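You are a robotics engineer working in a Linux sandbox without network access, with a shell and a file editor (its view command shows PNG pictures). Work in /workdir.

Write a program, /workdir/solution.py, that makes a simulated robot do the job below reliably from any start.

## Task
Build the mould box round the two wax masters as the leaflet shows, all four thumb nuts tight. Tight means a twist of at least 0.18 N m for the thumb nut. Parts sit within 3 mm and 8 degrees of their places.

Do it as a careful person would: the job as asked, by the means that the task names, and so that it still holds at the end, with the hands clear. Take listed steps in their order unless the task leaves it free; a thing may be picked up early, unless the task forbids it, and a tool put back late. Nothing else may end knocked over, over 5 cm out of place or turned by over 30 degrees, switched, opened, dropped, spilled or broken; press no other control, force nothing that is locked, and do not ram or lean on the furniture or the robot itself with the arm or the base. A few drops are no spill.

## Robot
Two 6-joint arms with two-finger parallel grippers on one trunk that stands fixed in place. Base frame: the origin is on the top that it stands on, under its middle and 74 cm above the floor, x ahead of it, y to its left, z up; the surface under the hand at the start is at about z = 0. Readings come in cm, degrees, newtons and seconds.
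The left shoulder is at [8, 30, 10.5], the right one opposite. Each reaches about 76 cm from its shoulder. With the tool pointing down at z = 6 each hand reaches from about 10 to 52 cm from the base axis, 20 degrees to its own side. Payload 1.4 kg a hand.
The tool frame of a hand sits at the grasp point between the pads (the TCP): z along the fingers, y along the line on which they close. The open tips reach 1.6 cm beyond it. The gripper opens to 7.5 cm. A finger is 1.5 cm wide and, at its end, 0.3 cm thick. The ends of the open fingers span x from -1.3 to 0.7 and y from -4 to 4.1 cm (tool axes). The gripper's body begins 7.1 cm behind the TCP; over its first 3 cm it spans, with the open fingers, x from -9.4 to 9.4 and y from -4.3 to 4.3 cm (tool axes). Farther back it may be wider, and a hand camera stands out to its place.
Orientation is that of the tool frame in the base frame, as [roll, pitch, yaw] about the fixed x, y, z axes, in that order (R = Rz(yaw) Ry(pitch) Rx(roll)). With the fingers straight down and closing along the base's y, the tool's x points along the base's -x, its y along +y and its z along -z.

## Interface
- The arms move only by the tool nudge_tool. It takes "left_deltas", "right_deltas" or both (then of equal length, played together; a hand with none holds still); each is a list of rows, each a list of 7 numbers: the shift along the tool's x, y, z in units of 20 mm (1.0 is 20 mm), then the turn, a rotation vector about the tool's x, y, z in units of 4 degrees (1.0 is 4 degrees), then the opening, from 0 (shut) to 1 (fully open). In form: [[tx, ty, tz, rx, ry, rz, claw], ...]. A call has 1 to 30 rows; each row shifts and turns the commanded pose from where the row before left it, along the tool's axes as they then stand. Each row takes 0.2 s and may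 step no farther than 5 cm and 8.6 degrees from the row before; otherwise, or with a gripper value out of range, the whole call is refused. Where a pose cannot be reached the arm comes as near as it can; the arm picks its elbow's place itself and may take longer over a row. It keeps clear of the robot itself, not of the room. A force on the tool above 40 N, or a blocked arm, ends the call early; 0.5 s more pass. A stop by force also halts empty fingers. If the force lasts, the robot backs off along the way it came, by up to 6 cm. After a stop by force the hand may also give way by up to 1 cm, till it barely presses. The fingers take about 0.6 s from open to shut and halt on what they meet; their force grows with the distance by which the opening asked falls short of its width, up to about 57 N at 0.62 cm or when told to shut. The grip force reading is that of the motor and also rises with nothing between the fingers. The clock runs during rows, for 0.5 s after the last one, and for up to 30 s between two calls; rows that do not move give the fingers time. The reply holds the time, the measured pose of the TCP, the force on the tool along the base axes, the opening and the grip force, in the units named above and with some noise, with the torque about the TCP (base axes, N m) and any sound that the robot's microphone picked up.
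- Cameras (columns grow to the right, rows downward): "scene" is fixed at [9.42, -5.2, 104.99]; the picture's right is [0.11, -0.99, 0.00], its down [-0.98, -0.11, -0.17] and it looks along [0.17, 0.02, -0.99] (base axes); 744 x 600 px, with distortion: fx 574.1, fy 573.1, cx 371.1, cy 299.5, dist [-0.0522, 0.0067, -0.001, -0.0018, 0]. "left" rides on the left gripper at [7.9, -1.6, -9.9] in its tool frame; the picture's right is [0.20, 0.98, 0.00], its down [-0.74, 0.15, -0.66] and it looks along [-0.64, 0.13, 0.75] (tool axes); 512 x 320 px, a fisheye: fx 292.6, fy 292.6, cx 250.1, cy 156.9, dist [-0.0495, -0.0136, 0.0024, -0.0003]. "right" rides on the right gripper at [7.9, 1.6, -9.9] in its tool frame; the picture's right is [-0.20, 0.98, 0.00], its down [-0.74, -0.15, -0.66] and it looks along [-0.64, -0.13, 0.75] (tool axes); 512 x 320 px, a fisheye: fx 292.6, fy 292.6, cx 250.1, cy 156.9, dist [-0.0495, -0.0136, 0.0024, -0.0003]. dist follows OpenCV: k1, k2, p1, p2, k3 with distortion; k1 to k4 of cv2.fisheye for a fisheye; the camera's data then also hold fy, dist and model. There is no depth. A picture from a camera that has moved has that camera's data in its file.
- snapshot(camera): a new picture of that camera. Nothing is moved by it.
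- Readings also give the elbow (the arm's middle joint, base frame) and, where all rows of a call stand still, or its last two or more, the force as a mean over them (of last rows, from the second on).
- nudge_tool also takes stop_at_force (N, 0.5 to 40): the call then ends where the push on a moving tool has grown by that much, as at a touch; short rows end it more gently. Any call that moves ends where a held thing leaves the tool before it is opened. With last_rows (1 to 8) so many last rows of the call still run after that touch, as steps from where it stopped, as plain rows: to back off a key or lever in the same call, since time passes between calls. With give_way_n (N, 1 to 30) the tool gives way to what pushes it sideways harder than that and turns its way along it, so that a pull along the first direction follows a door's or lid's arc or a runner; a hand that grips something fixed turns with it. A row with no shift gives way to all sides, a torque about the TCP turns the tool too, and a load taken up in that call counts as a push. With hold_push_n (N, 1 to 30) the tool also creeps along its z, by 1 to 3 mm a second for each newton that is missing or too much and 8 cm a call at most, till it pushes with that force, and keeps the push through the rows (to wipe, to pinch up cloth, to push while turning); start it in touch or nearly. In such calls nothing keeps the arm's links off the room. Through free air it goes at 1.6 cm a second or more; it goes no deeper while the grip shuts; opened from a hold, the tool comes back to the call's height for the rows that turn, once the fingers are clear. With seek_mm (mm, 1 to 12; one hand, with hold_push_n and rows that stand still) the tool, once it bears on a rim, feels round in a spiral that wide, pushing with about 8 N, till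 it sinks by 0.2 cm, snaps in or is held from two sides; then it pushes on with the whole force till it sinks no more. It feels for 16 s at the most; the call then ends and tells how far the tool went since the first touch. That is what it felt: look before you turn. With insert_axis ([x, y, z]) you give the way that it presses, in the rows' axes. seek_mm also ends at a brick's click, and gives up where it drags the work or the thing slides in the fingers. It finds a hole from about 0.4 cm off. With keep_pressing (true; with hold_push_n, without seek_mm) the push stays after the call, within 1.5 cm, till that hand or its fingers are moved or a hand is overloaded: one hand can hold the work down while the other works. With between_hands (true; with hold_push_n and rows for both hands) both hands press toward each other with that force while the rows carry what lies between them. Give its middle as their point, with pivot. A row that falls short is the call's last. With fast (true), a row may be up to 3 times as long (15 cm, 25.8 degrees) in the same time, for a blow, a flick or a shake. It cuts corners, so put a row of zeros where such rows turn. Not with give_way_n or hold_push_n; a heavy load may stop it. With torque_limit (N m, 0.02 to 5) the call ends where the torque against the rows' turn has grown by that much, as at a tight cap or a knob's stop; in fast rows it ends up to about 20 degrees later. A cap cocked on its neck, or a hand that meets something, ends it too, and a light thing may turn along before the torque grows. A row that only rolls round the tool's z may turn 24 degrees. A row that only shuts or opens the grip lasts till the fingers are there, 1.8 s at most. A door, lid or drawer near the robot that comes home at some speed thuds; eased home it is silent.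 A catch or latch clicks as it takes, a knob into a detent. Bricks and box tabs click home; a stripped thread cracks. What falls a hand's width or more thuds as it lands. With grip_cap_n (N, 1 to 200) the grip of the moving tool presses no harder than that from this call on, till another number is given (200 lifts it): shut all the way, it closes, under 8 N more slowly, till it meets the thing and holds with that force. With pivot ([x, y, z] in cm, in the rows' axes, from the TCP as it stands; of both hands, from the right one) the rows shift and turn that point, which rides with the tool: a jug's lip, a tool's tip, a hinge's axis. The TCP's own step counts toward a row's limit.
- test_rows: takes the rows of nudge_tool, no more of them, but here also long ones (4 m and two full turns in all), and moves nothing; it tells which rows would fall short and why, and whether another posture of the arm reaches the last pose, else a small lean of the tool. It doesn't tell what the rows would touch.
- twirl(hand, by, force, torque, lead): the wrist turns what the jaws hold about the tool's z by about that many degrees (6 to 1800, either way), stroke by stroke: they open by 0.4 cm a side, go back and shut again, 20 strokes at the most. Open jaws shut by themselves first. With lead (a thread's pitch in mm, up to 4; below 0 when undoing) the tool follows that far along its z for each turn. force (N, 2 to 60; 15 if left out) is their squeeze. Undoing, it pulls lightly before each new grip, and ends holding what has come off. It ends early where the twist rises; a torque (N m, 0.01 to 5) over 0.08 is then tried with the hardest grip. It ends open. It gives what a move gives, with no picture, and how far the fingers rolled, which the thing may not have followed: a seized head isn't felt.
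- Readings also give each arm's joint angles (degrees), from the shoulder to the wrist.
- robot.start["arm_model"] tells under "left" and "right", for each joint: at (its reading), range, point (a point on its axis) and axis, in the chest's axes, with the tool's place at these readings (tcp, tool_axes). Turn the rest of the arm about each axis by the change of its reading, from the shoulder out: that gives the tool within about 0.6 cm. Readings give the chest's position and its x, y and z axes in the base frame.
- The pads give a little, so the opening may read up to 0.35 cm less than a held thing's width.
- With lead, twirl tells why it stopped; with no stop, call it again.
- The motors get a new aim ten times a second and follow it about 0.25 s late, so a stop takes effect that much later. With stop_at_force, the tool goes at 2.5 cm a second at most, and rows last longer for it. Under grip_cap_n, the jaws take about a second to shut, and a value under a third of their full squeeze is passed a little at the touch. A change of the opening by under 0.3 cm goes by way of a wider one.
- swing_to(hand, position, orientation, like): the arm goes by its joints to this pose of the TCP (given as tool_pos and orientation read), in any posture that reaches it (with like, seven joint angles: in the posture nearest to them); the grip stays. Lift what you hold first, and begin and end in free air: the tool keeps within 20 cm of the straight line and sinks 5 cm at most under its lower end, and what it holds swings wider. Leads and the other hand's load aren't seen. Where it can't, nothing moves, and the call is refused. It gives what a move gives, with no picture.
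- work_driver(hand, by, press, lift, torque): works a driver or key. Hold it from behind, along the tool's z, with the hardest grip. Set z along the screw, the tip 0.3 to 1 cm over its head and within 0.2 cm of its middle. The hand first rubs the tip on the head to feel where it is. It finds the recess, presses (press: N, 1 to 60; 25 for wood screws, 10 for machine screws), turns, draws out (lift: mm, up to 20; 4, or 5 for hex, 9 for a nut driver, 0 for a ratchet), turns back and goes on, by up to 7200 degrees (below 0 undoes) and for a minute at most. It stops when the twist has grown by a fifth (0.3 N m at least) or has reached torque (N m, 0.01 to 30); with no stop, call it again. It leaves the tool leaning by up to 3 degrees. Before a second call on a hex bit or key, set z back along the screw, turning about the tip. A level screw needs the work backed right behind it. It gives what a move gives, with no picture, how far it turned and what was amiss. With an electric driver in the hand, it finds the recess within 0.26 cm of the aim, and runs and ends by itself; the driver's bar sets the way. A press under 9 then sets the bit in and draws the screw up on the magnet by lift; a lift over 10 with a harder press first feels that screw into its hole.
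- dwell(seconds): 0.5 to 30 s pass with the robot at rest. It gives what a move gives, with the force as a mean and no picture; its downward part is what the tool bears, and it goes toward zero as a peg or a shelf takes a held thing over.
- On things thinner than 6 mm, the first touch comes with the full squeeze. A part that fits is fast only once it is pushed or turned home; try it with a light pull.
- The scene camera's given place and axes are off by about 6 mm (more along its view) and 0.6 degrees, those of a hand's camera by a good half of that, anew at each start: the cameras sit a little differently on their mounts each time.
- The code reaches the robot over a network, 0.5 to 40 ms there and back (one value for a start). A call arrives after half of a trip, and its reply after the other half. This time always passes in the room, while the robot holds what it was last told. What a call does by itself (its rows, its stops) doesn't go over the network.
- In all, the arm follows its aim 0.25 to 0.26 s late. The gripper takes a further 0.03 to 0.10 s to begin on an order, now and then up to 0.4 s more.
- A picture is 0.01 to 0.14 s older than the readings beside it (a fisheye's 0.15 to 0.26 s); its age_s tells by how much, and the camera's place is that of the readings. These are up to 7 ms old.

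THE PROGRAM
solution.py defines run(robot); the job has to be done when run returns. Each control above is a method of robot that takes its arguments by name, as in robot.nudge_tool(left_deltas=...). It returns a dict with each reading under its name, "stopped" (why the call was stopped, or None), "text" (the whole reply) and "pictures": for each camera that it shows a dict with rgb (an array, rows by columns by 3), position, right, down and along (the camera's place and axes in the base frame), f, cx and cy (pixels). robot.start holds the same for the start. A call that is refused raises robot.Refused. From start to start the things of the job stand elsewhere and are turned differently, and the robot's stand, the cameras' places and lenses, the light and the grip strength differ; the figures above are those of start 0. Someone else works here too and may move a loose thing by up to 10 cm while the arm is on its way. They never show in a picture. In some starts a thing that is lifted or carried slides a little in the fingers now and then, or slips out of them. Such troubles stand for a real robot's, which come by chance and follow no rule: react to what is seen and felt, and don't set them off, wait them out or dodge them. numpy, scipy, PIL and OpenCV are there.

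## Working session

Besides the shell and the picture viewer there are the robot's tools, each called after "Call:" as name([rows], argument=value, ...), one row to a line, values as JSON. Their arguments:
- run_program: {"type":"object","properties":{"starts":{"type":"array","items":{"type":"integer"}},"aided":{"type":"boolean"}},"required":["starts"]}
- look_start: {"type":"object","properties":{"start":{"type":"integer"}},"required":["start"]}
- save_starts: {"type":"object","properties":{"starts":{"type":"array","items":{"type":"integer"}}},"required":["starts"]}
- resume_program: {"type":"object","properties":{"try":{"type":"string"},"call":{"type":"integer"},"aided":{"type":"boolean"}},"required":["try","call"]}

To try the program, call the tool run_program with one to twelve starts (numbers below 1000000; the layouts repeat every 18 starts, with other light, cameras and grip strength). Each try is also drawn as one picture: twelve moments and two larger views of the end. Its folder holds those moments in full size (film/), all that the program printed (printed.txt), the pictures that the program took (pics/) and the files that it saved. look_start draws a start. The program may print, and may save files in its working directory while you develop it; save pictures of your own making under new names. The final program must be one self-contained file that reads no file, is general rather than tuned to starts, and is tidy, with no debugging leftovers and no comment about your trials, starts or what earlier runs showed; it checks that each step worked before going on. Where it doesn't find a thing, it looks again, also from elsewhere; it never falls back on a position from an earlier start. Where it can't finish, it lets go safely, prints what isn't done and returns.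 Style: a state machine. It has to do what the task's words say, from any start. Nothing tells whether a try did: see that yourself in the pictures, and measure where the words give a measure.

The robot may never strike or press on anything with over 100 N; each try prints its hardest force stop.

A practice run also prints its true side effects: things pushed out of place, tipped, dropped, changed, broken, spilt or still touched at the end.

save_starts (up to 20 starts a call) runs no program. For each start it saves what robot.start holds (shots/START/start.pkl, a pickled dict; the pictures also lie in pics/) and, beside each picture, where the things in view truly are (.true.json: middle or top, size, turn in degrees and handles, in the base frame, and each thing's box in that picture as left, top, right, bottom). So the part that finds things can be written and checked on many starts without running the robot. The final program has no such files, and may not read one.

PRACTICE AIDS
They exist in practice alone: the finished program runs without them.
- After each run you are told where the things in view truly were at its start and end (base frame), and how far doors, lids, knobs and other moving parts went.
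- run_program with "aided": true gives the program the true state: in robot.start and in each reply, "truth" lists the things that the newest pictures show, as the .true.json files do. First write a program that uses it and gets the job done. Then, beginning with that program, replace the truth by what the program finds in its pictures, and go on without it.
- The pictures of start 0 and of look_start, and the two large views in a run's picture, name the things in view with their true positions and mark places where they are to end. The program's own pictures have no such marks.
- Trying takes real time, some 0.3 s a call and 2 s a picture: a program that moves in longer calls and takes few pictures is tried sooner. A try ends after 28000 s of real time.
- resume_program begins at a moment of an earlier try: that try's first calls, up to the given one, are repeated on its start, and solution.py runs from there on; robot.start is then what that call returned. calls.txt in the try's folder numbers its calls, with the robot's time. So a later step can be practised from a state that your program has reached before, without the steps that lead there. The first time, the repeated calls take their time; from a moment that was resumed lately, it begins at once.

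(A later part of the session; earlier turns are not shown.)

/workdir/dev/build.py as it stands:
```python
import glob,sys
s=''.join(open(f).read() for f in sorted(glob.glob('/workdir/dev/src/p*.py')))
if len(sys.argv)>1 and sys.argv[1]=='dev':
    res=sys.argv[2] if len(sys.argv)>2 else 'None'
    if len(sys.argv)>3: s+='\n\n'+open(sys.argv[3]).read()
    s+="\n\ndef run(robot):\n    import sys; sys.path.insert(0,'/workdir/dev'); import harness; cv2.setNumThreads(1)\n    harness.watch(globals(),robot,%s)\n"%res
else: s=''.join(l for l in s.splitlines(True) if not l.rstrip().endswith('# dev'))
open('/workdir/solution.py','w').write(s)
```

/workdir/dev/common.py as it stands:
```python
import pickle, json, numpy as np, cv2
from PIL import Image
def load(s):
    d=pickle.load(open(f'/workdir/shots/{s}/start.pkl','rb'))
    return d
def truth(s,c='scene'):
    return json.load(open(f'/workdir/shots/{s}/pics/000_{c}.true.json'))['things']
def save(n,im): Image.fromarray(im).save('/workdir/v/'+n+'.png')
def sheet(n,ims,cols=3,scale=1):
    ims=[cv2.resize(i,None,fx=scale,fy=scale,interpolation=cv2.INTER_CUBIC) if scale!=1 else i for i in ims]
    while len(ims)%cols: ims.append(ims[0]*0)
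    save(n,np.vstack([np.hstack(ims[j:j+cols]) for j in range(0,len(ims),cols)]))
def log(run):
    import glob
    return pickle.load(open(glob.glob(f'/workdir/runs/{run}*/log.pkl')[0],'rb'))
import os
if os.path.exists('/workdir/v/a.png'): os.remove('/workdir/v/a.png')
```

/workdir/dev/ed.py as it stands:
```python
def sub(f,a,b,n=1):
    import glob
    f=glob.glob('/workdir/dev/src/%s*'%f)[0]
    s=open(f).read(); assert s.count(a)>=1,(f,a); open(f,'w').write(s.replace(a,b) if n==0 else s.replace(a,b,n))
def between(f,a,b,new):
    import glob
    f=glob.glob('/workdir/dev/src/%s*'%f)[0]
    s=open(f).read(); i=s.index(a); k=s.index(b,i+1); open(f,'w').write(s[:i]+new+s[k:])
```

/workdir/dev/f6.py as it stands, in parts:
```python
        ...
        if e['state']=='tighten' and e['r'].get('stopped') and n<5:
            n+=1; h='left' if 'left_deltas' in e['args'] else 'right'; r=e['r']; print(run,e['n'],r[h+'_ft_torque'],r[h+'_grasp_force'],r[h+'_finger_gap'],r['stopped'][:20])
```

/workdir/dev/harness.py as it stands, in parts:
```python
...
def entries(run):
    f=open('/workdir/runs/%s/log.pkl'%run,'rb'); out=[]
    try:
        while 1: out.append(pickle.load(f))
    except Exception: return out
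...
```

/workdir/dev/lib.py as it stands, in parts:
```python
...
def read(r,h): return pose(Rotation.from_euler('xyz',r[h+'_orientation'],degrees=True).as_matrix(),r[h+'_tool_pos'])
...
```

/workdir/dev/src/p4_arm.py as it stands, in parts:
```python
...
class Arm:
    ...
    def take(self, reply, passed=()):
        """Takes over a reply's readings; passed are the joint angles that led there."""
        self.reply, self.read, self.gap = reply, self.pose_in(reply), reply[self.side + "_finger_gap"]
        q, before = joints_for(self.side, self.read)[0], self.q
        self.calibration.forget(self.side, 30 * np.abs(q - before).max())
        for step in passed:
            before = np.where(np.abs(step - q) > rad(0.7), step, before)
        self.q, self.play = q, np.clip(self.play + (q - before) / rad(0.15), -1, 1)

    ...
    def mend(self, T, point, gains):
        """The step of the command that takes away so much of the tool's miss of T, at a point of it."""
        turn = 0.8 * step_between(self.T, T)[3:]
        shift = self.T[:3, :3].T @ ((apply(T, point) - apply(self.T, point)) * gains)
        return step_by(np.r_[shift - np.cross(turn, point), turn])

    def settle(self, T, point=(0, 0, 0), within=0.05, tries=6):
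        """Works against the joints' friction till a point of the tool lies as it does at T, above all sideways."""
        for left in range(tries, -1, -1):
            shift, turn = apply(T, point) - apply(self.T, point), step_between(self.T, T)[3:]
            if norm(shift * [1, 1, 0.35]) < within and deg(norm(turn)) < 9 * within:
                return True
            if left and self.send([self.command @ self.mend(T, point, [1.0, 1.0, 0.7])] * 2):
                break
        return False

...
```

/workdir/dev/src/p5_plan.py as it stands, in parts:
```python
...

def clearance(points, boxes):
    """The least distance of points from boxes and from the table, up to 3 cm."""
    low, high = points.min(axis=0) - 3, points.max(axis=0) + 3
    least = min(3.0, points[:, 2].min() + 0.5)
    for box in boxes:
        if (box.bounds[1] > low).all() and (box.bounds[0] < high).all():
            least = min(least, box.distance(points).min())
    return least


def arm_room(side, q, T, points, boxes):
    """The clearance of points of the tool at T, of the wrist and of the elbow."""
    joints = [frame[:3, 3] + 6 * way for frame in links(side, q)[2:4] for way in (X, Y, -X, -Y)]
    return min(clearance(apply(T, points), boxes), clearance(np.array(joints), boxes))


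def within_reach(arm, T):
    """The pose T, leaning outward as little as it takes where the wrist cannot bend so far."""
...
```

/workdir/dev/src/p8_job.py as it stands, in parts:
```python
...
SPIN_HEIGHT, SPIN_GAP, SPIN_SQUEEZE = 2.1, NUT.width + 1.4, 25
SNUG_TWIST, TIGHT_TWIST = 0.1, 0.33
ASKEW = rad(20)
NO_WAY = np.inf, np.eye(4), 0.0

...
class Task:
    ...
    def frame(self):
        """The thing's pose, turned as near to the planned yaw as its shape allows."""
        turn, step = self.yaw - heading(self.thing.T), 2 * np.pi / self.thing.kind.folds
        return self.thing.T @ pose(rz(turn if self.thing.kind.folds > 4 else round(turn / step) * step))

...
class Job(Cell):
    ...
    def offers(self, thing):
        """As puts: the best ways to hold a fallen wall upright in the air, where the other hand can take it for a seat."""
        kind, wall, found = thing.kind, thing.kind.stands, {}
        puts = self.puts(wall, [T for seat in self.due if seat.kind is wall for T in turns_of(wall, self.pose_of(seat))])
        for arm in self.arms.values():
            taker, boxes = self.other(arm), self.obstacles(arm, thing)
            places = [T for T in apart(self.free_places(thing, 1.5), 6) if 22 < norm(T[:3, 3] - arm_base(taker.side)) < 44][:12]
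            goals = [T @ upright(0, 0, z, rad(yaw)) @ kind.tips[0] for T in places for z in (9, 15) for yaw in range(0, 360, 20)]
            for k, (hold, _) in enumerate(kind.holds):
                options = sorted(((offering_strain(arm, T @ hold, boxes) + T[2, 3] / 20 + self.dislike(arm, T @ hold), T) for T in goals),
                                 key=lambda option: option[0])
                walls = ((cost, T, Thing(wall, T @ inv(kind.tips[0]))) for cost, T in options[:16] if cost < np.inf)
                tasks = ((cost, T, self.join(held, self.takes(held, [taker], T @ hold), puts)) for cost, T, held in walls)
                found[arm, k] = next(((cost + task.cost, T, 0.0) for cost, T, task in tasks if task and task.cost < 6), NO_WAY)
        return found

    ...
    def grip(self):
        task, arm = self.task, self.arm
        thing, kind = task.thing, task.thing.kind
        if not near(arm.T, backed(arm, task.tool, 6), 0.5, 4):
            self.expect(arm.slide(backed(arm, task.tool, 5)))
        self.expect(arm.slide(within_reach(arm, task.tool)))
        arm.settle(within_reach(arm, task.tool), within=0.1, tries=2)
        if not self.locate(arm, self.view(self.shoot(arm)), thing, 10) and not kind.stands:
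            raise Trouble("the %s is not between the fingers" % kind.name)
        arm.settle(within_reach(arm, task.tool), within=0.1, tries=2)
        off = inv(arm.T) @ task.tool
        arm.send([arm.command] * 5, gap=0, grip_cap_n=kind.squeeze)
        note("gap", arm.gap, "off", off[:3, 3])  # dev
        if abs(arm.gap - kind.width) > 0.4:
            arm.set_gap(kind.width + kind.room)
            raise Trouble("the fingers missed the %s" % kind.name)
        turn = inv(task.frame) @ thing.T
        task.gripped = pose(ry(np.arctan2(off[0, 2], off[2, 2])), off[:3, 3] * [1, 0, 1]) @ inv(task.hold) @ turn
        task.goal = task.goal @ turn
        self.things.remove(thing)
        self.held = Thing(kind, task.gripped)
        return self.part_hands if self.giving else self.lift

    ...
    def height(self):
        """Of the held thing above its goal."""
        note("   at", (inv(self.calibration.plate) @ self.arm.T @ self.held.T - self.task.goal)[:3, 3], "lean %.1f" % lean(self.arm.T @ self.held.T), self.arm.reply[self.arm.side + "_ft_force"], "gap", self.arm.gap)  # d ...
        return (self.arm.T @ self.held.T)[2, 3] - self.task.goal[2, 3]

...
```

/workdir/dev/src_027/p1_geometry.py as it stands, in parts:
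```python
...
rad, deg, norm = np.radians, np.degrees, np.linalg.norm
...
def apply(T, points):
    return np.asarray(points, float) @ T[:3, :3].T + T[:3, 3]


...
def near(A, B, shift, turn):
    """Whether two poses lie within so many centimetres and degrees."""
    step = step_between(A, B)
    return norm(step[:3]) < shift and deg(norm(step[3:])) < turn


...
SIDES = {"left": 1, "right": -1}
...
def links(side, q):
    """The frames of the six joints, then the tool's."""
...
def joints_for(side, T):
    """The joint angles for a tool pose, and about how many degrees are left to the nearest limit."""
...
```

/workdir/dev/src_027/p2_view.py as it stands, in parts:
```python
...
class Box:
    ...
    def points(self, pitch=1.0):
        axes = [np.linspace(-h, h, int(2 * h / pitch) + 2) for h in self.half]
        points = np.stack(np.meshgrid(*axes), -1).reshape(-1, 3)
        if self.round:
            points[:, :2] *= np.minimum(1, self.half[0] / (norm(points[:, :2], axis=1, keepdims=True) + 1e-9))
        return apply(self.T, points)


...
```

```bash
cd /workdir/dev; cat harness.py | head -120; cat x_loop.py; cat x_fault.py
```

```text
"""development only: logs calls, checkpoints the job at each change of state"""
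import pickle,glob,os,time,json,traceback
import numpy as np
class Rec:
    def __init__(s,robot,base=0): s.r=robot; s.start=robot.start; s.Refused=robot.Refused; s.n=base; s.job=None; s.state=''; s.f=open('log.pkl','wb'); s.clock=0
    def __getattr__(s,n):
        f=getattr(s.r,n)
        def g(**k):
            r=f(**k); s.last=r if 'truth' in r else getattr(s,'last',{}); s.n+=1; s.clock=r.get('clock',s.clock); j=s.job
            e=dict(n=s.n,call=n,args=k,r={a:b for a,b in r.items() if a!='pictures'},state=s.state)
            if j is not None:
                H=getattr(j,'held',None); e['held']=H and (H.kind.name,H.T); e['plate']=j.calibration.plate
                if n=='snapshot' and k['camera'] in j.arms:
                    a=j.arms[k['camera']]; p=r['pictures'][a.side]; p['call']=s.n; p['run']=os.getcwd(); os.makedirs('own',exist_ok=True); np.save('own/%d.npy'%s.n,p['rgb'])
                    e.update(pic={a:b for a,b in p.items() if a!='rgb'},h=a.side,T=a.T,mount=a.mount,gap=a.gap,q=a.q,play=a.play,things=[(t.kind.name,t.T) for t in j.things])
                elif n!='snapshot': e['before']={h:a.T for h,a in j.arms.items()}
            pickle.dump(e,s.f); s.f.flush()
            if r.get('stopped'): s.note('  >>',str(r['stopped'])[:150])
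            extra=[l for l in r['text'].split('\n') if n!='snapshot' and l and not l.startswith(('clock','left_','right_','chest','stops so far','left joints','right joints','stopped'))]
            if extra: s.note('  >>',' '.join(extra)[:120])
            return r
        return g
def rgb_of(p):
    return np.load('%s/own/%d.npy'%(p['run'],p['call']))
def name_kinds(G):
    for p,ks in G.get('FALLEN',{}).items():
        for i,k in enumerate(ks): G['_F%s%d'%(p.name,i)]=k
def dump(job,name,G):
    name_kinds(G)
    kinds={id(v):k for k,v in G.items() if type(v).__name__=='Kind'}
    class P(pickle.Pickler):
        def persistent_id(s,o):
            if isinstance(o,Rec): return ('robot',)
            if id(o) in kinds: return ('kind',kinds[id(o)])
            if isinstance(o,dict) and 'rgb' in o and 'call' in o: return ('pic',{a:b for a,b in o.items() if a!='rgb'})
            if isinstance(o,type) and G.get(o.__name__) is o: return ('class',o.__name__)
        def reducer_override(s,o):
            if G.get(type(o).__name__) is type(o): return (object.__new__,(type(o),),o.__dict__)
            return NotImplemented
    P(open(name,'wb')).dump(job)
def restore(name,G,robot=None):
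    name_kinds(G)
    class U(pickle.Unpickler):
        def persistent_load(s,i):
            if i[0]=='robot': return robot
            if i[0] in('kind','class'): return G[i[1]]
            return dict(i[1],rgb=rgb_of(i[1]))
    return U(open(name,'rb')).load()
def entries(run):
    f=open('/workdir/runs/%s/log.pkl'%run,'rb'); out=[]
    try:
        while 1: out.append(pickle.load(f))
    except Exception: return out
def picture_entries(run):
    return [e for e in entries(run) if 'pic' in e]
def with_rgb(e):
    return dict(e,pic=dict(e['pic'],rgb=rgb_of(e['pic'])))
def watch(G,robot,resume=None):
    """runs the job's states with logging; resume=(run,call)"""
    np.set_printoptions(precision=2,suppress=True,linewidth=200)
    r=Rec(robot,resume[1] if resume else 0); os.makedirs('ck',exist_ok=True); k=0
    tr=open('trace.txt','w')
    def note(*a): print(r.n,*a,file=tr,flush=True)
    G['note']=r.note=note
    import builtins; shown=[0]
    def few(*a):
        shown[0]+=1
        if shown[0]<=5 or str(a[0]).startswith(('Not done','The mould')): builtins.print(*a)
    G['print']=few
    if resume:
        name=sorted(glob.glob('/workdir/runs/%s/ck/%04d_*'%resume))[resume[2] if len(resume)>2 else -1] if len(resume)==2 else sorted(glob.glob('/workdir/runs/%s/ck/%04d_*_%s'%resume))[-1]
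        job=restore(name,G,r); state=getattr(job,os.path.basename(name).split('_',2)[2])
    else: job=G['Job'](r); state=job.survey
    r.job=job
    try:
        lim=G.get('LIMITS',(2300,10))
        while state and r.clock<lim[0] and job.troubles<lim[1]:
            k+=1; r.state=state.__name__; note('==',r.state,'%.0f'%r.clock); dump(job,'ck/%04d_%03d_%s'%(r.n,k,r.state),G)
            state=job.step(state) if hasattr(job,'step') else state()
    except Exception: print(traceback.format_exc()[-900:])
    dump(job,'ck/%04d_%03d_end'%(r.n,k+1),G); print('clock %.0f cpu %.0f calls %d'%(r.clock,time.process_time(),r.n))
LIMITS=(LIM,14)
ORDER=[globals()[k] for k in KINDS]
_carry=Job.carry
Job.due=property(lambda self:[s for s in self.seats if s.kind is ORDER[getattr(self,'turn',0)%len(ORDER)]] if not getattr(self,'last_kind',None) else [s for s in self.seats if s.kind is self.last_kind])
def carry(self):
    task,arm,kind=self.task,self.arm,self.held.kind
    rng = self.rng = getattr(self, 'rng', None) or np.random.default_rng(int(self.calibration.x[-3] * 1000))
    if task.seat:
        handed=self.giving; self.use(arm)
        note('TRUTH in hand',(arm.T@self.held.T)[:3,3],[(t['centre'],t.get('tilt'),t.get('turn')) for t in self.robot.last.get('truth',[]) if norm(np.array(t['centre'])-arm.T[:3,3])<6])
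        boxes=self.obstacles(arm); a,b=arm.T[:3,3],self.tool_for()[:3,3]; mid=a+rng.uniform(.1,.8)*(b-a)
        for P in sorted(self.free_places(self.held,4.5),key=lambda P:norm(P[:2,3]-mid[:2]))[:20]:
            for _ in range(20):
                if kind in WALLS: T=tool_pose(P[:3,3]+8*Z,rng.uniform(-180,180),15,rng.choice([-20,20]))
                else: T=tool_pose(P[:3,3]+rng.uniform(5,9)*Z,rng.uniform(-180,180),rng.choice([-45,-35,60,70]),rng.uniform(-30,30))
                if strain(arm,[T],5,boxes)<2: break
            else: continue
            break
        self.travel(arm,T); arm.set_gap(kind.width+1.5); self.robot.dwell(seconds=1); arm.send([arm.command]*4,gap=0); self.shoot(arm)
        note('DROP',kind.name,T[:3,3]); self.troubles-=1; self.last_kind=kind; self.turn=getattr(self,'turn',0)+1
        raise Trouble('injected')
    return _carry(self)
_seating=Job.seating
def seating(self,things):
    if getattr(self,'last_kind',None):
        note('STANDING or left',self.last_kind.name,[(t.kind.name,t.place.round()) for t in self.things if t.kind.stands]); self.last_kind=None
        things=[t for t in self.things if t.kind is self.due[0].kind]
    return _seating(self,things)
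Job.carry,Job.seating=carry,seating
LIMITS=(4000,28)
CHANCE={'rose':1,'daisy':1,'post':.6,'long wall':.7,'short wall':.7,'frame':0,'nut':.8}
_carry,_inspect=Job.carry,Job.inspect
def carry(self):
    task,arm,kind=self.task,self.arm,self.held.kind
    rng = self.rng = getattr(self, 'rng', None) or np.random.default_rng(int(self.calibration.x[-3] * 1000))
    if task.seat and not getattr(task.seat,'hit',False) and not self.giving:
        task.seat.hit=True
        if rng.random()<CHANCE[kind.name]:
            boxes=self.obstacles(arm); a,b=arm.T[:3,3],self.tool_for()[:3,3]; mid=a+rng.uniform(.1,.8)*(b-a)
            for P in sorted(self.free_places(self.held,4.5),key=lambda P:norm(P[:2,3]-mid[:2]))[:20]:
                for _ in range(20):
                    if kind in WALLS: T=tool_pose(P[:3,3]+8*Z,rng.uniform(-180,180),15,rng.choice([-20,20]))
                    else: T=tool_pose(P[:3,3]+rng.uniform(5,9)*Z,rng.uniform(-180,180),rng.choice([-45,-35,60,70]),rng.uniform(-30,30))
                    if strain(arm,[T],5,boxes)<2: break
                else: continue
                break
            self.travel(arm,T); arm.set_gap(kind.width+1.5); self.robot.dwell(seconds=1); arm.send([arm.command]*4,gap=0); self.shoot(arm)
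            note('DROP',kind.name,T[:3,3])
            raise Trouble('injected')
    return _carry(self)
def inspect(self):
    st=_inspect(self)
    if self.task.seat.filled: self.task.seat.loose=False; self.retried=True
    return st
Job.carry,Job.inspect=carry,inspect
```

```bash
cd /workdir/dev; cat > j1.py <<'E'
import sys; from lib import *
from harness import entries
E
cat lib.py | head -30; cat f1.py; sed -n 115,146p src/p1*; awk '$1>=178 && $1<=208' /workdir/runs/031_start4/trace.txt | grep -v leant | cut -c1-160
```

```text
import glob,os
for _f in sorted(glob.glob('/workdir/dev/src/p*.py')):
    exec(compile(open(_f).read(),_f,'exec'))
np.set_printoptions(precision=2,suppress=True,linewidth=200)
def read(r,h): return pose(Rotation.from_euler('xyz',r[h+'_orientation'],degrees=True).as_matrix(),r[h+'_tool_pos'])
def campose(p):
    u,_,vt=np.linalg.svd(np.array([p['right'],p['down'],p['along']]).T); return pose(u@vt,p['position'])
def show(v,sc=3,gam=.7): return cv2.resize((255*(v.rgb/255.)**gam).astype(np.uint8),None,fx=sc,fy=sc,interpolation=cv2.INTER_CUBIC)
def dots(im,uv,sc,col=(255,0,0),r=1):
    for u in (np.reshape(uv,(-1,2))+.5)*sc-.5:
        if np.abs(u).max()<9000: cv2.circle(im,(int(round(u[0])),int(round(u[1]))),r,col,-1)
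    return im
def crop(im,uv,sc,w,h=None):
    h=h or w; u=(np.array(uv)*sc).astype(int); im=np.pad(im,((h,h),(w,w),(0,0))); u=np.clip(u,0,[im.shape[1]-2*w,im.shape[0]-2*h])
    return im[u[1]+h//2:u[1]+h//2+h,u[0]+w//2:u[0]+w//2+w]
def vw(e,cover=True):
    v=View(e['pic'],e['T']@e['mount'])
    if cover:
        for hl in finger_hulls(e['gap']): v.cover(hl,e['T'])
    return v
def rect(v,T,z,half,n=480,grid=.5,gam=.7):
    g=np.linspace(-half,half,n); P=np.stack(np.meshgrid(g,-g),-1); P=np.dstack([P,np.full((n,n),z)])
    uv=v.project(P,T).astype(np.float32); im=cv2.remap((255*(v.rgb/255.)**gam).astype(np.uint8),uv[...,0],uv[...,1],cv2.INTER_CUBIC)
    for a in np.arange(-int(half/grid),int(half/grid)+1)*grid:
        for b in np.arange(-int(half/grid),int(half/grid)+1)*grid:
            cv2.circle(im,(int((a/half+1)/2*(n-1)),int((b/half+1)/2*(n-1))),2 if a==0 or b==0 else 1,(255,0,0),-1)
    return im
def overlay(v,model,T,w=320,sc=2.5,hiders=()):
    im=show(v,sc); o=Outline(v,model,T,hiders)
    if len(o.uv):
from common import *
from lib import *
import harness,sys
K={k.name:k for k in (ROSE,DAISY,POST,LONG_WALL,SHORT_WALL,FRAME,NUT)}
def pics(run,ns,sc=1.6,over=True):
    E={e['n']:e for e in harness.picture_entries(run)}; ims=[]
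    for n in ns:
        n=min(E,key=lambda k:abs(k-n)); e=harness.with_rgb(E[n]); v=vw(e); im=show(v,sc)
        if over and e['held']:
            k=K[e['held'][0]]; o=Outline(v,k.held_edges or k.edges,e['T']@e['held'][1]); dots(im,o.uv,sc,(255,0,255),1)
        cv2.putText(im,'%d %s'%(n,e['state']),(5,20),0,.7,(255,0,0),2); ims.append(im)
    return ims
if __name__=='__main__':
    sheet('a',pics(sys.argv[1],map(int,sys.argv[2:])),2)
# ======================================================================================
# Arm kinematics. Joints: azimuth, shoulder, elbow, wrist pitch, wrist side, wrist roll.
# ======================================================================================

SIDES = {"left": 1, "right": -1}
UPPER_ARM, FOREARM, FOREARM_RISE = 26.4, np.hypot(24.5, 6.0), np.arctan2(6.0, 24.5)
FLANGE_TO_TOOL = pose([[0, 0, 1], [0, 1, 0], [-1, 0, 0]], (16.63, 0, -4.4))
JOINT_LOW = rad([-148, -88, -88, -88, -88, -118])
JOINT_HIGH = rad([148, 118, 85, 88, 88, 118])
JOINT_AXES = (2, 1, 1, 1, 2, 0)


def arm_base(side):
    return np.array([6.0, 30.0 * SIDES[side], 10.5])


def links(side, q):
    """The frames of the six joints, then the tool's."""
    frames = [pose(rz(q[0]), arm_base(side))]
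    for link in (pose(ry(q[1]), (2, 0, 0)), pose(ry(q[2]), (0, 0, UPPER_ARM)), pose(ry(q[3]), (24.5, 0, 6)),
                 pose(rz(q[4]), (7.4, 0, 0)), pose(rx(q[5])), FLANGE_TO_TOOL):
        frames.append(frames[-1] @ link)
    return frames


def rod_distance(points, axis, start, end, radius):
    """The least distance of points from a cylinder round an axis through the origin."""
    along = points @ axis
    side, face = norm(points - np.outer(along, axis), axis=1) - radius, np.maximum(start - along, along - end)
    return (np.hypot(np.maximum(side, 0), np.maximum(face, 0)) + np.minimum(np.maximum(side, face), 0)).min()


178 locate 0.90 share 0.54 level 0.15 z 0.12 lean 0.0 [-0.06  0.13  0.13]
178 == grip 360
182 locate 0.88 share 0.60 level 0.16 z 0.11 lean 0.1 [ 0.1   0.03 -0.01]
185 gap 4.37 off [ 0.16 -0.07  0.34]
185 == lift 371
187   in hand 0.88 share 0.47 [ 0.03  0.1  -0.04] [-0.04  0.43  1.2 ] gap 4.37
187   in hand 0.89 share 0.47 [-0.03  0.09 -0.06] [-0.14  1.5   0.92] gap 4.37
187 == carry 373
189 == offer 382
190   in hand 0.99 share 0.47 [ 0.03  0.1  -0.03] [-0.05  0.33  1.25] gap 4.37
190   in hand 0.99 share 0.47 [ 0.01  0.09 -0.05] [-0.06  0.98  1.13] gap 4.37
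196 offer [ 41.1  -26.02   9.85] lean 178.4 cost 2.7 tilt 19
196 == approach 388
199 locate 0.94 share 0.59 level 0.20 z 9.89 lean 0.7 [0.14 0.34 0.04]
199 == grip 394
201 locate 0.91 share 0.71 level 0.19 z 9.86 lean 1.3 [ 0.01 -0.06 -0.03]
202 gap 0.31 off [ 0.06 -0.03  0.19]
202 == part_hands 398
204 == lift 401
206   in hand 0.91 share 0.34 [-0.22 -0.   -0.01] [ 0.14 -0.3  -0.17] gap 0.31
206   in hand 0.94 share 0.35 [-0.38 -0.03  0.2 ] [ 0.16 -1.75 -0.29] gap 0.31
206 == carry 404
207 TRUTH in hand [ 40.04 -26.66  16.16] [([40.5, -26.1, 18.2], 180, None)]
```

```bash
cd /workdir/dev; cat > j1.py <<'E'
import sys
from lib import *
import harness
for run in ('031_start4','031_start14'):
  E=harness.entries(run)
  for e in E:
    r=e['r']
    if e['call']!='snapshot' and (e['state'] in('offer',) or 'leant' in r['text']):
        for h in SIDES:
            if ('the %s fore'%h in r['text']) or (e['state']=='offer' and h+'_deltas' in e['args']):
                q=joints_for(h,read(r,h))[0]; F=links(h,q)
                print(run[4:],e['n'],e['state'][:5],h[0],'L' if 'leant' in r['text'] else ' ',deg(q).round(),F[2][:3,3].round(),F[3][:3,3].round(),F[4][:3,3].round(),F[6][:3,3].round())
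E
python3 j1.py | awk 'NR%2==1 || /L/' | head -60
```

```text
start4 103 offer r   [ 25.  44.  17. -64.  67.  95.] [ 24. -21.  30.] [ 40. -14.  11.] [ 47. -11.  12.] [42.  5. 12.]
start4 148 offer r   [ 38.  42.  22. -68.  62.  98.] [ 21. -18.  30.] [34. -8. 11.] [40. -3. 11.] [33. 12. 12.]
start4 150 offer r   [ 38.  43.  21. -70.  62.  99.] [ 22. -18.  30.] [34. -8. 10.] [40. -3. 11.] [33. 12. 12.]
start4 152 offer r   [ 38.  43.  21. -69.  62.  98.] [ 22. -18.  30.] [34. -8. 11.] [40. -3. 11.] [33. 12. 12.]
start4 161 part_ r L [ 36.  40.  26. -72.  67.  99.] [ 21. -19.  31.] [ 34. -10.  11.] [40. -5. 12.] [32. 10. 13.]
start4 162 lift r L [ 36.  40.  26. -72.  67.  99.] [ 21. -19.  31.] [ 34. -10.  11.] [40. -5. 12.] [32. 10. 13.]
start4 164 carry r L [-12. -18.  16.  79.   3.  -5.] [  0. -29.  36.] [ 24. -34.  42.] [ 25. -34.  35.] [ 25. -33.  18.]
start4 189 carry l L [-49.  47.   8. -57.   2. -93.] [20. 14. 28.] [32. -1. 12.] [37. -6. 12.] [ 45. -22.  12.]
start4 191 offer l L [-50.  47.   8. -56.   2. -93.] [20. 14. 28.] [32. -1. 12.] [37. -6. 12.] [ 45. -22.  12.]
start4 192 offer l L [-49.  47.   9. -56.   2. -93.] [20. 14. 29.] [32. -0. 12.] [37. -6. 12.] [ 45. -21.  12.]
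start4 193 offer l L [-50.  47.   9. -56.   2. -93.] [20. 14. 29.] [32. -0. 12.] [37. -6. 12.] [ 45. -21.  12.]
start4 194 offer l L [-49.  47.   9. -56.   1. -93.] [20. 14. 29.] [32. -0. 12.] [37. -6. 12.] [ 45. -21.  12.]
start4 195 offer l L [-50.  47.   9. -56.   2. -93.] [20. 14. 29.] [32. -0. 12.] [37. -6. 12.] [ 45. -21.  12.]
start4 196 offer l L [-50.  47.   9. -57.   2. -93.] [20. 14. 29.] [32. -0. 12.] [37. -6. 12.] [ 45. -21.  12.]
start4 197 appro l L [-50.  47.   9. -57.   2. -93.] [20. 14. 29.] [32. -0. 12.] [37. -6. 12.] [ 45. -21.  12.]
start4 198 appro l L [-50.  47.   9. -57.   2. -93.] [20. 14. 29.] [32. -0. 12.] [37. -6. 12.] [ 45. -21.  12.]
start4 200 grip l L [-50.  47.   9. -57.   2. -93.] [20. 14. 29.] [32. -0. 12.] [37. -6. 12.] [ 45. -21.  12.]
start4 202 grip l L [-50.  47.   9. -57.   2. -93.] [20. 14. 29.] [32. -0. 12.] [37. -6. 12.] [ 45. -21.  12.]
start4 203 part_ l L [-50.  47.   9. -57.   2. -93.] [20. 14. 29.] [32. -0. 12.] [37. -6. 12.] [ 45. -21.  12.]
start4 204 part_ l L [-49.  40.  21. -62.   1. -93.] [19. 16. 31.] [30.  3. 12.] [35. -3. 12.] [ 43. -18.  13.]
start4 205 lift l L [-49.  40.  21. -62.   1. -93.] [19. 16. 31.] [30.  3. 12.] [35. -3. 12.] [ 43. -18.  13.]
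start4 207 carry l L [  9. -17.  17.  81.  -1.   9.] [ 0. 29. 36.] [24. 33. 42.] [26. 33. 35.] [24. 33. 18.]
start4 259 offer r   [ 39.  43.  21. -67.  64.  97.] [ 21. -18.  30.] [34. -7. 11.] [40. -3. 11.] [32. 12. 12.]
start4 270 part_ r L [ 36.  40.  25. -71.  68.  98.] [ 21. -19.  31.] [ 34. -10.  11.] [40. -5. 12.] [32. 10. 13.]
start4 271 lift r L [ 36.  40.  25. -71.  68.  98.] [ 21. -19.  31.] [ 34. -10.  11.] [40. -5. 12.] [32. 10. 13.]
start4 273 carry r L [-11. -19.  16.  80.   3.  -5.] [ -0. -29.  36.] [ 24. -34.  42.] [ 25. -34.  35.] [ 25. -33.  18.]
start4 309 carry l L [-49.  48.   8. -57.   2. -91.] [20. 14. 28.] [32. -1. 12.] [37. -6. 12.] [ 45. -21.  12.]
start4 310 carry l L [-49.  47.   8. -57.   2. -91.] [20. 14. 28.] [32. -1. 12.] [37. -6. 12.] [ 45. -21.  12.]
start4 312 offer l L [-49.  47.   9. -56.   2. -91.] [20. 14. 28.] [32. -0. 12.] [37. -6. 12.] [ 45. -21.  12.]
start4 313 offer l L [-49.  47.   9. -56.   2. -91.] [20. 14. 29.] [32. -0. 12.] [37. -6. 12.] [ 45. -21.  12.]
start4 314 offer l L [-50.  47.   9. -56.   2. -92.] [20. 14. 29.] [32. -0. 12.] [37. -6. 12.] [ 45. -21.  12.]
start4 315 offer l L [-50.  47.   9. -56.   2. -92.] [20. 14. 29.] [32. -0. 12.] [37. -6. 12.] [ 45. -21.  12.]
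start4 316 offer l L [-50.  47.   9. -56.   2. -92.] [20. 14. 29.] [32. -0. 12.] [37. -6. 12.] [ 45. -21.  12.]
start4 317 offer l L [-50.  47.   9. -56.   2. -92.] [20. 14. 29.] [32. -0. 12.] [37. -6. 12.] [ 45. -21.  12.]
start4 318 appro l L [-50.  47.   9. -56.   2. -92.] [20. 14. 29.] [32. -0. 12.] [37. -6. 12.] [ 45. -21.  12.]
start4 319 appro l L [-50.  47.   9. -56.   2. -92.] [20. 14. 29.] [32. -0. 12.] [37. -6. 12.] [ 45. -21.  12.]
start4 321 grip l L [-50.  47.   9. -56.   2. -92.] [20. 14. 29.] [32. -0. 12.] [37. -6. 12.] [ 45. -21.  12.]
start4 323 grip l L [-50.  47.   9. -56.   2. -92.] [20. 14. 29.] [32. -0. 12.] [37. -6. 12.] [ 45. -21.  12.]
start4 324 grip l L [-50.  47.   9. -56.   2. -92.] [20. 14. 29.] [32. -0. 12.] [37. -6. 12.] [ 45. -21.  12.]
start4 325 part_ l L [-50.  47.   9. -56.   2. -92.] [20. 14. 29.] [32. -0. 12.] [37. -6. 12.] [ 45. -21.  12.]
start4 326 part_ l L [-49.  40.  22. -62.   3. -92.] [18. 16. 31.] [29.  3. 12.] [34. -3. 12.] [ 42. -18.  13.]
start4 355 offer r   [ 25.  44.  18. -64.  67.  95.] [ 24. -21.  30.] [ 40. -14.  11.] [ 46. -11.  11.] [41.  5. 12.]
start4 397 carry l L [-50.  47.   8. -56.   2. -91.] [20. 14. 28.] [32. -1. 12.] [37. -6. 12.] [ 45. -22.  12.]
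start4 399 offer l L [-50.  47.   8. -56.   2. -91.] [20. 14. 28.] [32. -1. 12.] [37. -6. 12.] [ 45. -22.  12.]
start4 400 offer l L [-50.  47.   8. -56.   2. -91.] [20. 14. 28.] [32. -1. 12.] [37. -6. 12.] [ 44. -22.  12.]
start4 401 offer l L [-50.  47.   9. -56.   1. -91.] [20. 14. 29.] [32. -0. 12.] [37. -6. 12.] [ 44. -21.  12.]
start4 402 offer l L [-50.  47.   9. -56.   2. -91.] [20. 14. 29.] [32. -0. 12.] [37. -6. 12.] [ 44. -21.  12.]
start4 403 offer l L [-50.  47.   9. -56.   2. -91.] [20. 14. 29.] [32. -0. 12.] [37. -6. 12.] [ 44. -21.  12.]
start4 404 offer l L [-50.  47.   9. -56.   2. -91.] [20. 14. 29.] [32. -1. 12.] [37. -6. 12.] [ 44. -21.  12.]
start4 405 appro l L [-50.  47.   9. -56.   2. -91.] [20. 14. 29.] [32. -1. 12.] [37. -6. 12.] [ 44. -21.  12.]
start4 406 appro l L [-50.  47.   9. -56.   2. -91.] [20. 14. 29.] [32. -1. 12.] [37. -6. 12.] [ 44. -21.  12.]
start4 408 grip l L [-50.  47.   9. -56.   2. -91.] [20. 14. 29.] [32. -1. 12.] [37. -6. 12.] [ 44. -21.  12.]
start4 409 grip l L [-50.  47.   9. -56.   2. -91.] [20. 14. 29.] [32. -1. 12.] [37. -6. 12.] [ 44. -21.  12.]
start4 411 grip l L [-50.  47.   9. -56.   2. -91.] [20. 14. 29.] [32. -1. 12.] [37. -6. 12.] [ 44. -21.  12.]
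start4 412 grip l L [-50.  47.   9. -56.   2. -91.] [20. 14. 29.] [32. -1. 12.] [37. -6. 12.] [ 44. -21.  12.]
start4 413 grip l L [-50.  47.   9. -56.   2. -91.] [20. 14. 29.] [32. -1. 12.] [37. -6. 12.] [ 44. -21.  12.]
start4 414 part_ l L [-50.  47.   9. -56.   2. -91.] [20. 14. 29.] [32. -1. 12.] [37. -6. 12.] [ 44. -21.  12.]
start4 415 part_ l L [-50.  40.  21. -62.   2. -91.] [18. 16. 31.] [29.  3. 12.] [34. -3. 12.] [ 42. -18.  13.]
start4 416 lift l L [-50.  40.  21. -62.   2. -91.] [18. 16. 31.] [29.  3. 12.] [34. -3. 12.] [ 42. -18.  13.]
start4 445 offer r   [ 25.  44.  17. -65.  67.  96.] [ 24. -21.  30.] [ 40. -14.  11.] [ 47. -11.  11.] [42.  5. 12.]
```

```bash
cd /workdir/dev; awk '$1>=207 && $1<=247' /workdir/runs/031_start14/trace.txt | cut -c1-170; cat > j2.py <<'E'
import sys
from lib import *
import harness
for run in ('031_start4','031_start14'):
  E=harness.entries(run)
  for a,e in zip(E,E[1:]):
    r=e['r']
    if e['state']=='grip' and e['args'].get('grip_cap_n')==30:
        h='left' if 'left_deltas' in e['args'] else 'right'
        print(run[4:],e['n'],h[0],e['before'][h][:3,3],'before',[x['r'][h+'_ft_force'] for x in E[E.index(e)-6:E.index(e)] if x['call']!='snapshot'],'after',r[h+'_ft_force'],r[h+'_finger_gap'],r['stopped'] and 'STOP')
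E
python3 j2.py | cut -c1-260; cat i7.py
```

```text
207 == choose 418
207 task fallen short wall [ 21.19 -19.59  -0.01] right cost 7.0 tilt 30 [ 2.81 13.68 11.2 ] sweep 0 lean 90 RELAY
207 == approach 418
210 locate 0.97 share 0.85 level 0.23 z 0.20 lean 0.0 [ 0.02 -0.01  0.12]
210 == grip 452
214 locate 0.92 share 1.00 level 0.23 z 0.18 lean 0.1 [ 0.11  0.02 -0.03]
217   >> stopped in row 1 (right hand): the force on the tool passed its limit at 40 N (the readings are from after the stop); the commanded pose is now the me
217 gap 4.37 off [-0.09  0.14  0.35]
217 == lift 464
219   in hand 0.95 share 0.79 [-0.06  0.01  0.08] [ 0.05 -0.17  0.04] gap 4.37
219   in hand 0.95 share 0.79 [-0.03  0.01  0.05] [ 0.03 -1.64 -0.06] gap 4.37
219 == carry 467
221 == offer 477
222   in hand 0.82 share 0.79 [-0.06  0.01  0.09] [-0.24 -0.39  0.04] gap 4.37
222   in hand 0.84 share 0.79 [-0.04  0.02  0.08] [-0.33 -2.59 -0.02] gap 4.37
226 offer [34.96 12.99  8.93] lean 179.7 cost 2.9 tilt 19
226 == approach 481
229 locate 0.93 share 0.46 level 0.15 z 9.00 lean 9.0 [0.56 0.26 0.08]
229 == grip 487
233 locate 0.97 share 0.49 level 0.14 z 9.05 lean 9.0 [0.56 0.51 0.09]
235 gap 0.31 off [ 0.01  0.02 -0.04]
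235 == part_hands 494
237 == lift 497
239   in hand 0.94 share 0.48 [0.07 0.04 0.02] [-0.11 -0.33  0.27] gap 0.31
239   in hand 0.96 share 0.47 [ 0.06  0.01 -0.18] [-0.23 -1.87  0.34] gap 0.31
239 == carry 500
239 TROUBLE there is no free way
239 == recover 500
242 == carry 508
242 TRUTH in hand [34.39 13.61 21.42] [([34.1, 13.9, 23.7], 175, None)]
247 DROP short wall [38. 16.  8.]
247 TROUBLE injected
247 == recover 515
start4 98 r [ 47.46 -26.32   1.84] before [[-1.0, 0.7, 2.3], [1.5, -0.3, 3.2], [0.8, -0.2, 4.6], [0.7, 0.0, 4.9], [1.0, 0.5, 5.2]] after [-0.8, -0.4, 4.1] 4.37 None
start4 141 r [15.15  1.78  2.1 ] before [[-1.9, 1.6, 2.3], [-2.5, 3.8, 5.8], [-3.5, 7.2, 8.4], [-4.8, 8.2, 10.4], [-5.3, 9.3, 13.6]] after [-1.1, 0.2, 6.7] 4.34 None
start4 185 l [26.29  9.77  1.84] before [[-0.3, -1.5, 2.3], [-0.1, -1.2, 4.7], [1.2, -1.5, 7.4], [-1.4, -2.5, 8.4], [-0.6, -3.8, 9.0]] after [-3.1, -1.8, 9.1] 4.37 None
start4 253 r [ 47.15 -23.48   1.98] before [[-1.0, 0.3, 2.8], [-1.0, -2.9, 4.4], [-2.5, -3.4, 3.9], [-2.5, -5.4, 6.8], [-2.8, -6.5, 7.5]] after [-0.8, -1.4, 4.4] 4.34 None
start4 305 l [13.77 -9.49  1.91] before [[-0.2, 1.6, 2.1], [-0.9, -1.3, 3.7], [-1.1, -1.6, 6.2], [-2.6, -1.2, 6.3], [-2.5, -0.5, 5.9]] after [-2.7, -1.3, 6.7] 4.34 None
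start4 350 r [ 46.1  -25.86   1.84] before [[0.6, 0.1, 0.2], [0.1, 1.1, 3.0], [0.8, 0.7, 3.4], [0.8, 0.0, 5.7], [-0.2, 0.2, 4.6]] after [1.0, 0.4, 5.5] 4.37 None
start4 394 l [31.49 16.59  1.82] before [[1.0, 0.0, 6.0], [0.0, 0.7, 6.5], [1.0, 0.7, 7.6], [0.4, 2.5, 9.2], [0.7, 2.3, 11.1]] after [0.0, 1.8, 10.8] 4.34 None
start4 439 r [ 46.9  -21.11   1.81] before [[0.4, -0.2, 1.9], [1.1, 0.4, 4.1], [1.1, 0.5, 4.7], [-4.6, -0.9, 2.2], [-1.8, -0.3, 2.1]] after [-0.1, 0.0, 4.1] 4.34 None
start14 109 r [ 48.88 -34.76   2.01] before [[-1.3, -1.3, 3.0], [-1.0, -3.7, 3.6], [-0.7, -4.4, 4.6], [-3.0, -4.7, 4.2], [-3.1, -5.3, 8.1]] after [-0.7, -2.3, 5.0] 4.34 None
start14 154 l [34.47 16.22  1.77] before [[1.1, -1.4, 5.8], [1.1, -1.1, 6.0], [0.4, -1.1, 7.2], [1.0, -0.4, 8.6], [-0.2, 0.7, 8.1]] after [0.0, 0.3, 9.0] 4.34 None
start14 217 r [ 22.27 -22.04   1.98] before [[0.4, -5.4, 7.9], [2.1, -8.0, 8.4], [3.9, -12.6, 15.4], [3.8, -14.2, 21.0], [4.5, -17.7, 22.7]] after [-0.3, -0.9, -0.7] 4.37 STOP
start14 263 l [38.84 12.33  2.02] before [[0.1, 0.4, 2.4], [2.3, 0.8, 4.2], [0.0, 2.6, 6.0], [2.5, 2.9, 5.8], [2.2, 3.6, 5.7]] after [3.2, 3.2, 7.9] 4.34 None
start14 306 r [ 46.61 -31.58   1.78] before [[0.7, 0.3, 4.1], [1.0, 1.3, 5.2], [0.4, -0.4, 5.4], [1.7, -0.1, 5.0], [0.5, -0.3, 6.2]] after [-1.4, 0.6, 5.0] 4.34 None
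start14 350 l [40.65 15.09  1.82] before [[0.1, -0.4, 3.4], [1.1, -0.4, 3.4], [1.0, -0.5, 3.8], [1.0, -1.2, 5.8], [0.8, -0.3, 8.6]] after [0.4, 0.0, 8.3] 4.34 None
start14 395 r [ 49.43 -36.32   2.09] before [[-0.2, -3.3, 1.8], [-1.5, -4.8, 5.3], [-1.0, -4.4, 5.4], [-2.5, -5.5, 5.6], [-2.7, -6.1, 7.6]] after [-1.4, -1.1, 4.9] 4.34 None
from dry import *
import dry
rng=np.random.default_rng(int(sys.argv[1])); which=sys.argv[2]
def note(*a):
    if a[0]=='task': dry.out.append('%s:%s t%s c%s %s %s'%(a[1],a[3][0].upper(),a[4].split()[3],a[4].split()[1],a[-2],np.round(a[5],0) if a[-1]=='RELAY' else 'seat'))
    if a[0]=='offer': dry.out.append('offer %s %s'%(a[1],a[3]))
lib.note=note
for trial in range(int(sys.argv[3])):
    s=int(rng.integers(18)); dry.out=[]; r,j=setup(s); j.searches=9
    part={'p':POST,'n':NUT,'r':ROSE,'d':DAISY,'l':LONG_WALL,'s':SHORT_WALL}[which[trial%len(which)]]
    for t in j.things: t.floor=t.place[2].round(1)
    # all before that step done, and all but one of the part
    for step in j.steps:
        mine=[e for e in step if e.kind is part]
        keep=mine[rng.integers(len(mine))] if mine else None
        for e in step:
            e.filled=e is not keep; e.loose=False if e.filled else e.loose
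            ts=[t for t in j.things if t.kind is e.kind]
            if ts: was=ts[rng.integers(len(ts))]; j.things.remove(was)
            if e is keep: src=was.place
        if mine: break
    kind=FALLEN[part][rng.integers(len(FALLEN[part]))]; th=Thing(kind,np.eye(4))
    boxes=[b for b in j.obstacles(j.arm) if b.bounds[0][2]<5]
    while 1:
        p=src+rng.random()*(j.calibration.plate[:3,3]-src)+rng.normal(0,4,3); th.T=upright(*p[:2],0,rng.uniform(0,7))
        if clearance(np.vstack([b.points() for b in th.boxes])+.5*Z,boxes)>.05: break
    if len(sys.argv)>4 and str(trial) not in sys.argv[4].split(','): continue
    if len(sys.argv)>4:
        j.things.append(th); tk=j.takes(th); print(s,th.place,deg(heading(th.T)),'clear %.1f'%clearance(np.vstack([b.points() for b in th.boxes])+3*Z*0+.5*Z,boxes),[(a.side[0],k,round(c[0],1)) for (a,k),c in tk.items() if c[0]<99]); of=j.offers(th); print('  offers',[(a.side[0],k,round(c[0],1)) for (a,k),c in of.items() if c[0]<99],'free',len(j.free_places(th))); continue
    j.things.append(th); p=th.place.copy(); t0=time.time(); st=j.choose; r.state='park'
    try:
        for a in j.arms.values(): j.park(a)
        while st and not keep.filled and len(dry.out)<9: r.state=st.__name__; st=j.step(st)
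    except Exception: traceback.print_exc()
    print('OK ' if keep.filled else 'BAD',s,kind.name,FALLEN[part].index(kind),p[:2].round(),'|',' ; '.join(dry.out),'| cpu %d'%(time.time()-t0),flush=True)
```

```bash
cd /workdir/dev; cat > /tmp/e.py <<'E'
from ed import *
sub('p5','''def clearance(points, boxes):
    """The least distance of points from boxes and from the table, up to 3 cm."""
    low, high = points.min(axis=0) - 3, points.max(axis=0) + 3
    least = min(3.0, points[:, 2].min() + 0.5)
''','''def clearance(points, boxes, most=3.0):
    """The least distance of points from boxes and from the table, up to most."""
    low, high = points.min(axis=0) - most, points.max(axis=0) + most
    least = min(most, points[:, 2].min() + 0.5)
''')
sub('p5','''    joints = [frame[:3, 3] + 6 * way for frame in links(side, q)[2:4] for way in (X, Y, -X, -Y)]
    return min(clearance(apply(T, points), boxes), clearance(np.array(joints), boxes))
''','''    joints = np.array([frame[:3, 3] for frame in links(side, q)[2:5]])
    return min(clearance(apply(T, points), boxes), clearance(joints, boxes, 3 + JOINT_RADIUS) - JOINT_RADIUS)
''')
sub('p1','JOINT_AXES = (2, 1, 1, 1, 2, 0)\n','JOINT_AXES, JOINT_RADIUS = (2, 1, 1, 1, 2, 0), 5.2\n')
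sub('p8','for z in (9, 15)','for z in (11.5, 15)')
sub('p4','''    def settle(self, T, point=(0, 0, 0), within=0.05, tries=6):
        """Works against the joints' friction till a point of the tool lies as it does at T, above all sideways."""
''','''    def settle(self, T, point=(0, 0, 0), within=0.05, tries=6, bearing=np.inf):
        """Works against the joints' friction till a point of the tool lies as it does at T, above all sideways.

        It goes no lower once it is pushed up by bearing newtons."""
''')
sub('p4','self.mend(T, point, [1.0, 1.0, 0.7])','self.mend(T, point, [1.0, 1.0, 0.7 * (self.push < bearing)])')
sub('p8','''        thing, kind = task.thing, task.thing.kind
        if not near(arm.T, backed''','''        thing, kind = task.thing, task.thing.kind
        bearing = TABLE_FELT if kind.stands else np.inf
        if not near(arm.T, backed''')
s=open('src/p8_job.py').read()
s=s.replace("arm.settle(within_reach(arm, task.tool), within=0.1, tries=2)","arm.settle(within_reach(arm, task.tool), within=0.1, tries=2, bearing=bearing)")
s=s.replace("SNUG_TWIST, TIGHT_TWIST = 0.1, 0.33\n","SNUG_TWIST, TIGHT_TWIST = 0.1, 0.33\nTABLE_FELT = 8\n")
open('src/p8_job.py','w').write(s)
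E
PYTHONPATH=. python3 /tmp/e.py; (timeout 500 python3 i7.py 3 ls 8 > o1.txt 2>&1 &) ; timeout 500 python3 dry.py 9 11 2>&1 | cut -c1-400 | tail -8; sleep 100; cut -c1-260 o1.txt
```

```text
The mould box is built and its nuts are tight.
9 rL10/2.3 dR10/3.0 pL10/2.1 pL10/1.9 pL10/2.1 pL19/2.3 lR10/2.4 lR19/2.1 sR10/2.6 sL52/5.0 fL19/2.7 nL10/2.6() [L0:239] nL10/2.9() [R0:239] nL19/3.9() [L19:140] nL30/3.9*() nL0/2.0() [L0:239] [L0:114] [L19:114] [L10:114] | 1022s 446 calls 86 pics cpu 106
The mould box is built and its nuts are tight.
11 rL10/2.5 dR0/3.4 pL10/2.2 pL19/2.5 pR30/2.8 pR10/2.6 lR10/2.2 lR10/2.2 sR10/2.5 sR10/2.6 fR10/2.4 nR0/2.1() [R0:239] nL10/3.1() [R0:239] nR45/4.3() [R0:239] [R0:114] [R0:114] | 819s 361 calls 75 pics cpu 78
Not done: long wall, frame, nut, nut, nut, nut
BAD 14 fallen long wall 0 [ 26. -20.] |  | cpu 31
OK  10 fallen short wall 0 [ 31. -20.] | fallen short wall:R t14 c5.5 lean 0 [-16.   6.   0.] ; fallen short wall:L t14 c7.9 lean 90 [ -0. -15.  14.] ; offer [ 32.   -20.    11.51] cost 3.4 tilt 19 | cpu 102
OK  7 fallen long wall 0 [ 32. -25.] | fallen long wall:R t0 c7.3 lean 90 [ 2. 30. 14.] ; offer [29.  19.  11.5] cost 3.3 tilt 30 | cpu 17
OK  5 fallen short wall 0 [ 25. -27.] | fallen short wall:R t0 c5.2 lean 0 [-16.  12.   0.] ; fallen short wall:L t14 c9.4 lean 90 [-13.  -1.  14.] ; offer [ 19.99 -11.    11.51] cost 4.6 tilt 10 | cpu 107
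```

```bash
cd /workdir/dev; cut -c1-200 o1.txt | tail -n 4; pkill -f i7.py; (echo "LIM=900; KINDS=['NUT','NUT','POST']"; cat x_loop.py) > /tmp/x.py; python3 build.py dev None /tmp/x.py
```

```text
OK  7 fallen long wall 0 [ 32. -25.] | fallen long wall:R t0 c7.3 lean 90 [ 2. 30. 14.] ; offer [29.  19.  11.5] cost 3.3 tilt 30 | cpu 17
OK  5 fallen short wall 0 [ 25. -27.] | fallen short wall:R t0 c5.2 lean 0 [-16.  12.   0.] ; fallen short wall:L t14 c9.4 lean 90 [-13.  -1.  14.] ; offer [ 19.99 -11.    11.51] cost 4.6 tilt 10 | cp
Not done: long wall, frame, nut, nut, nut, nut
BAD 6 fallen long wall 0 [ 29. -12.] |  | cpu 27
```

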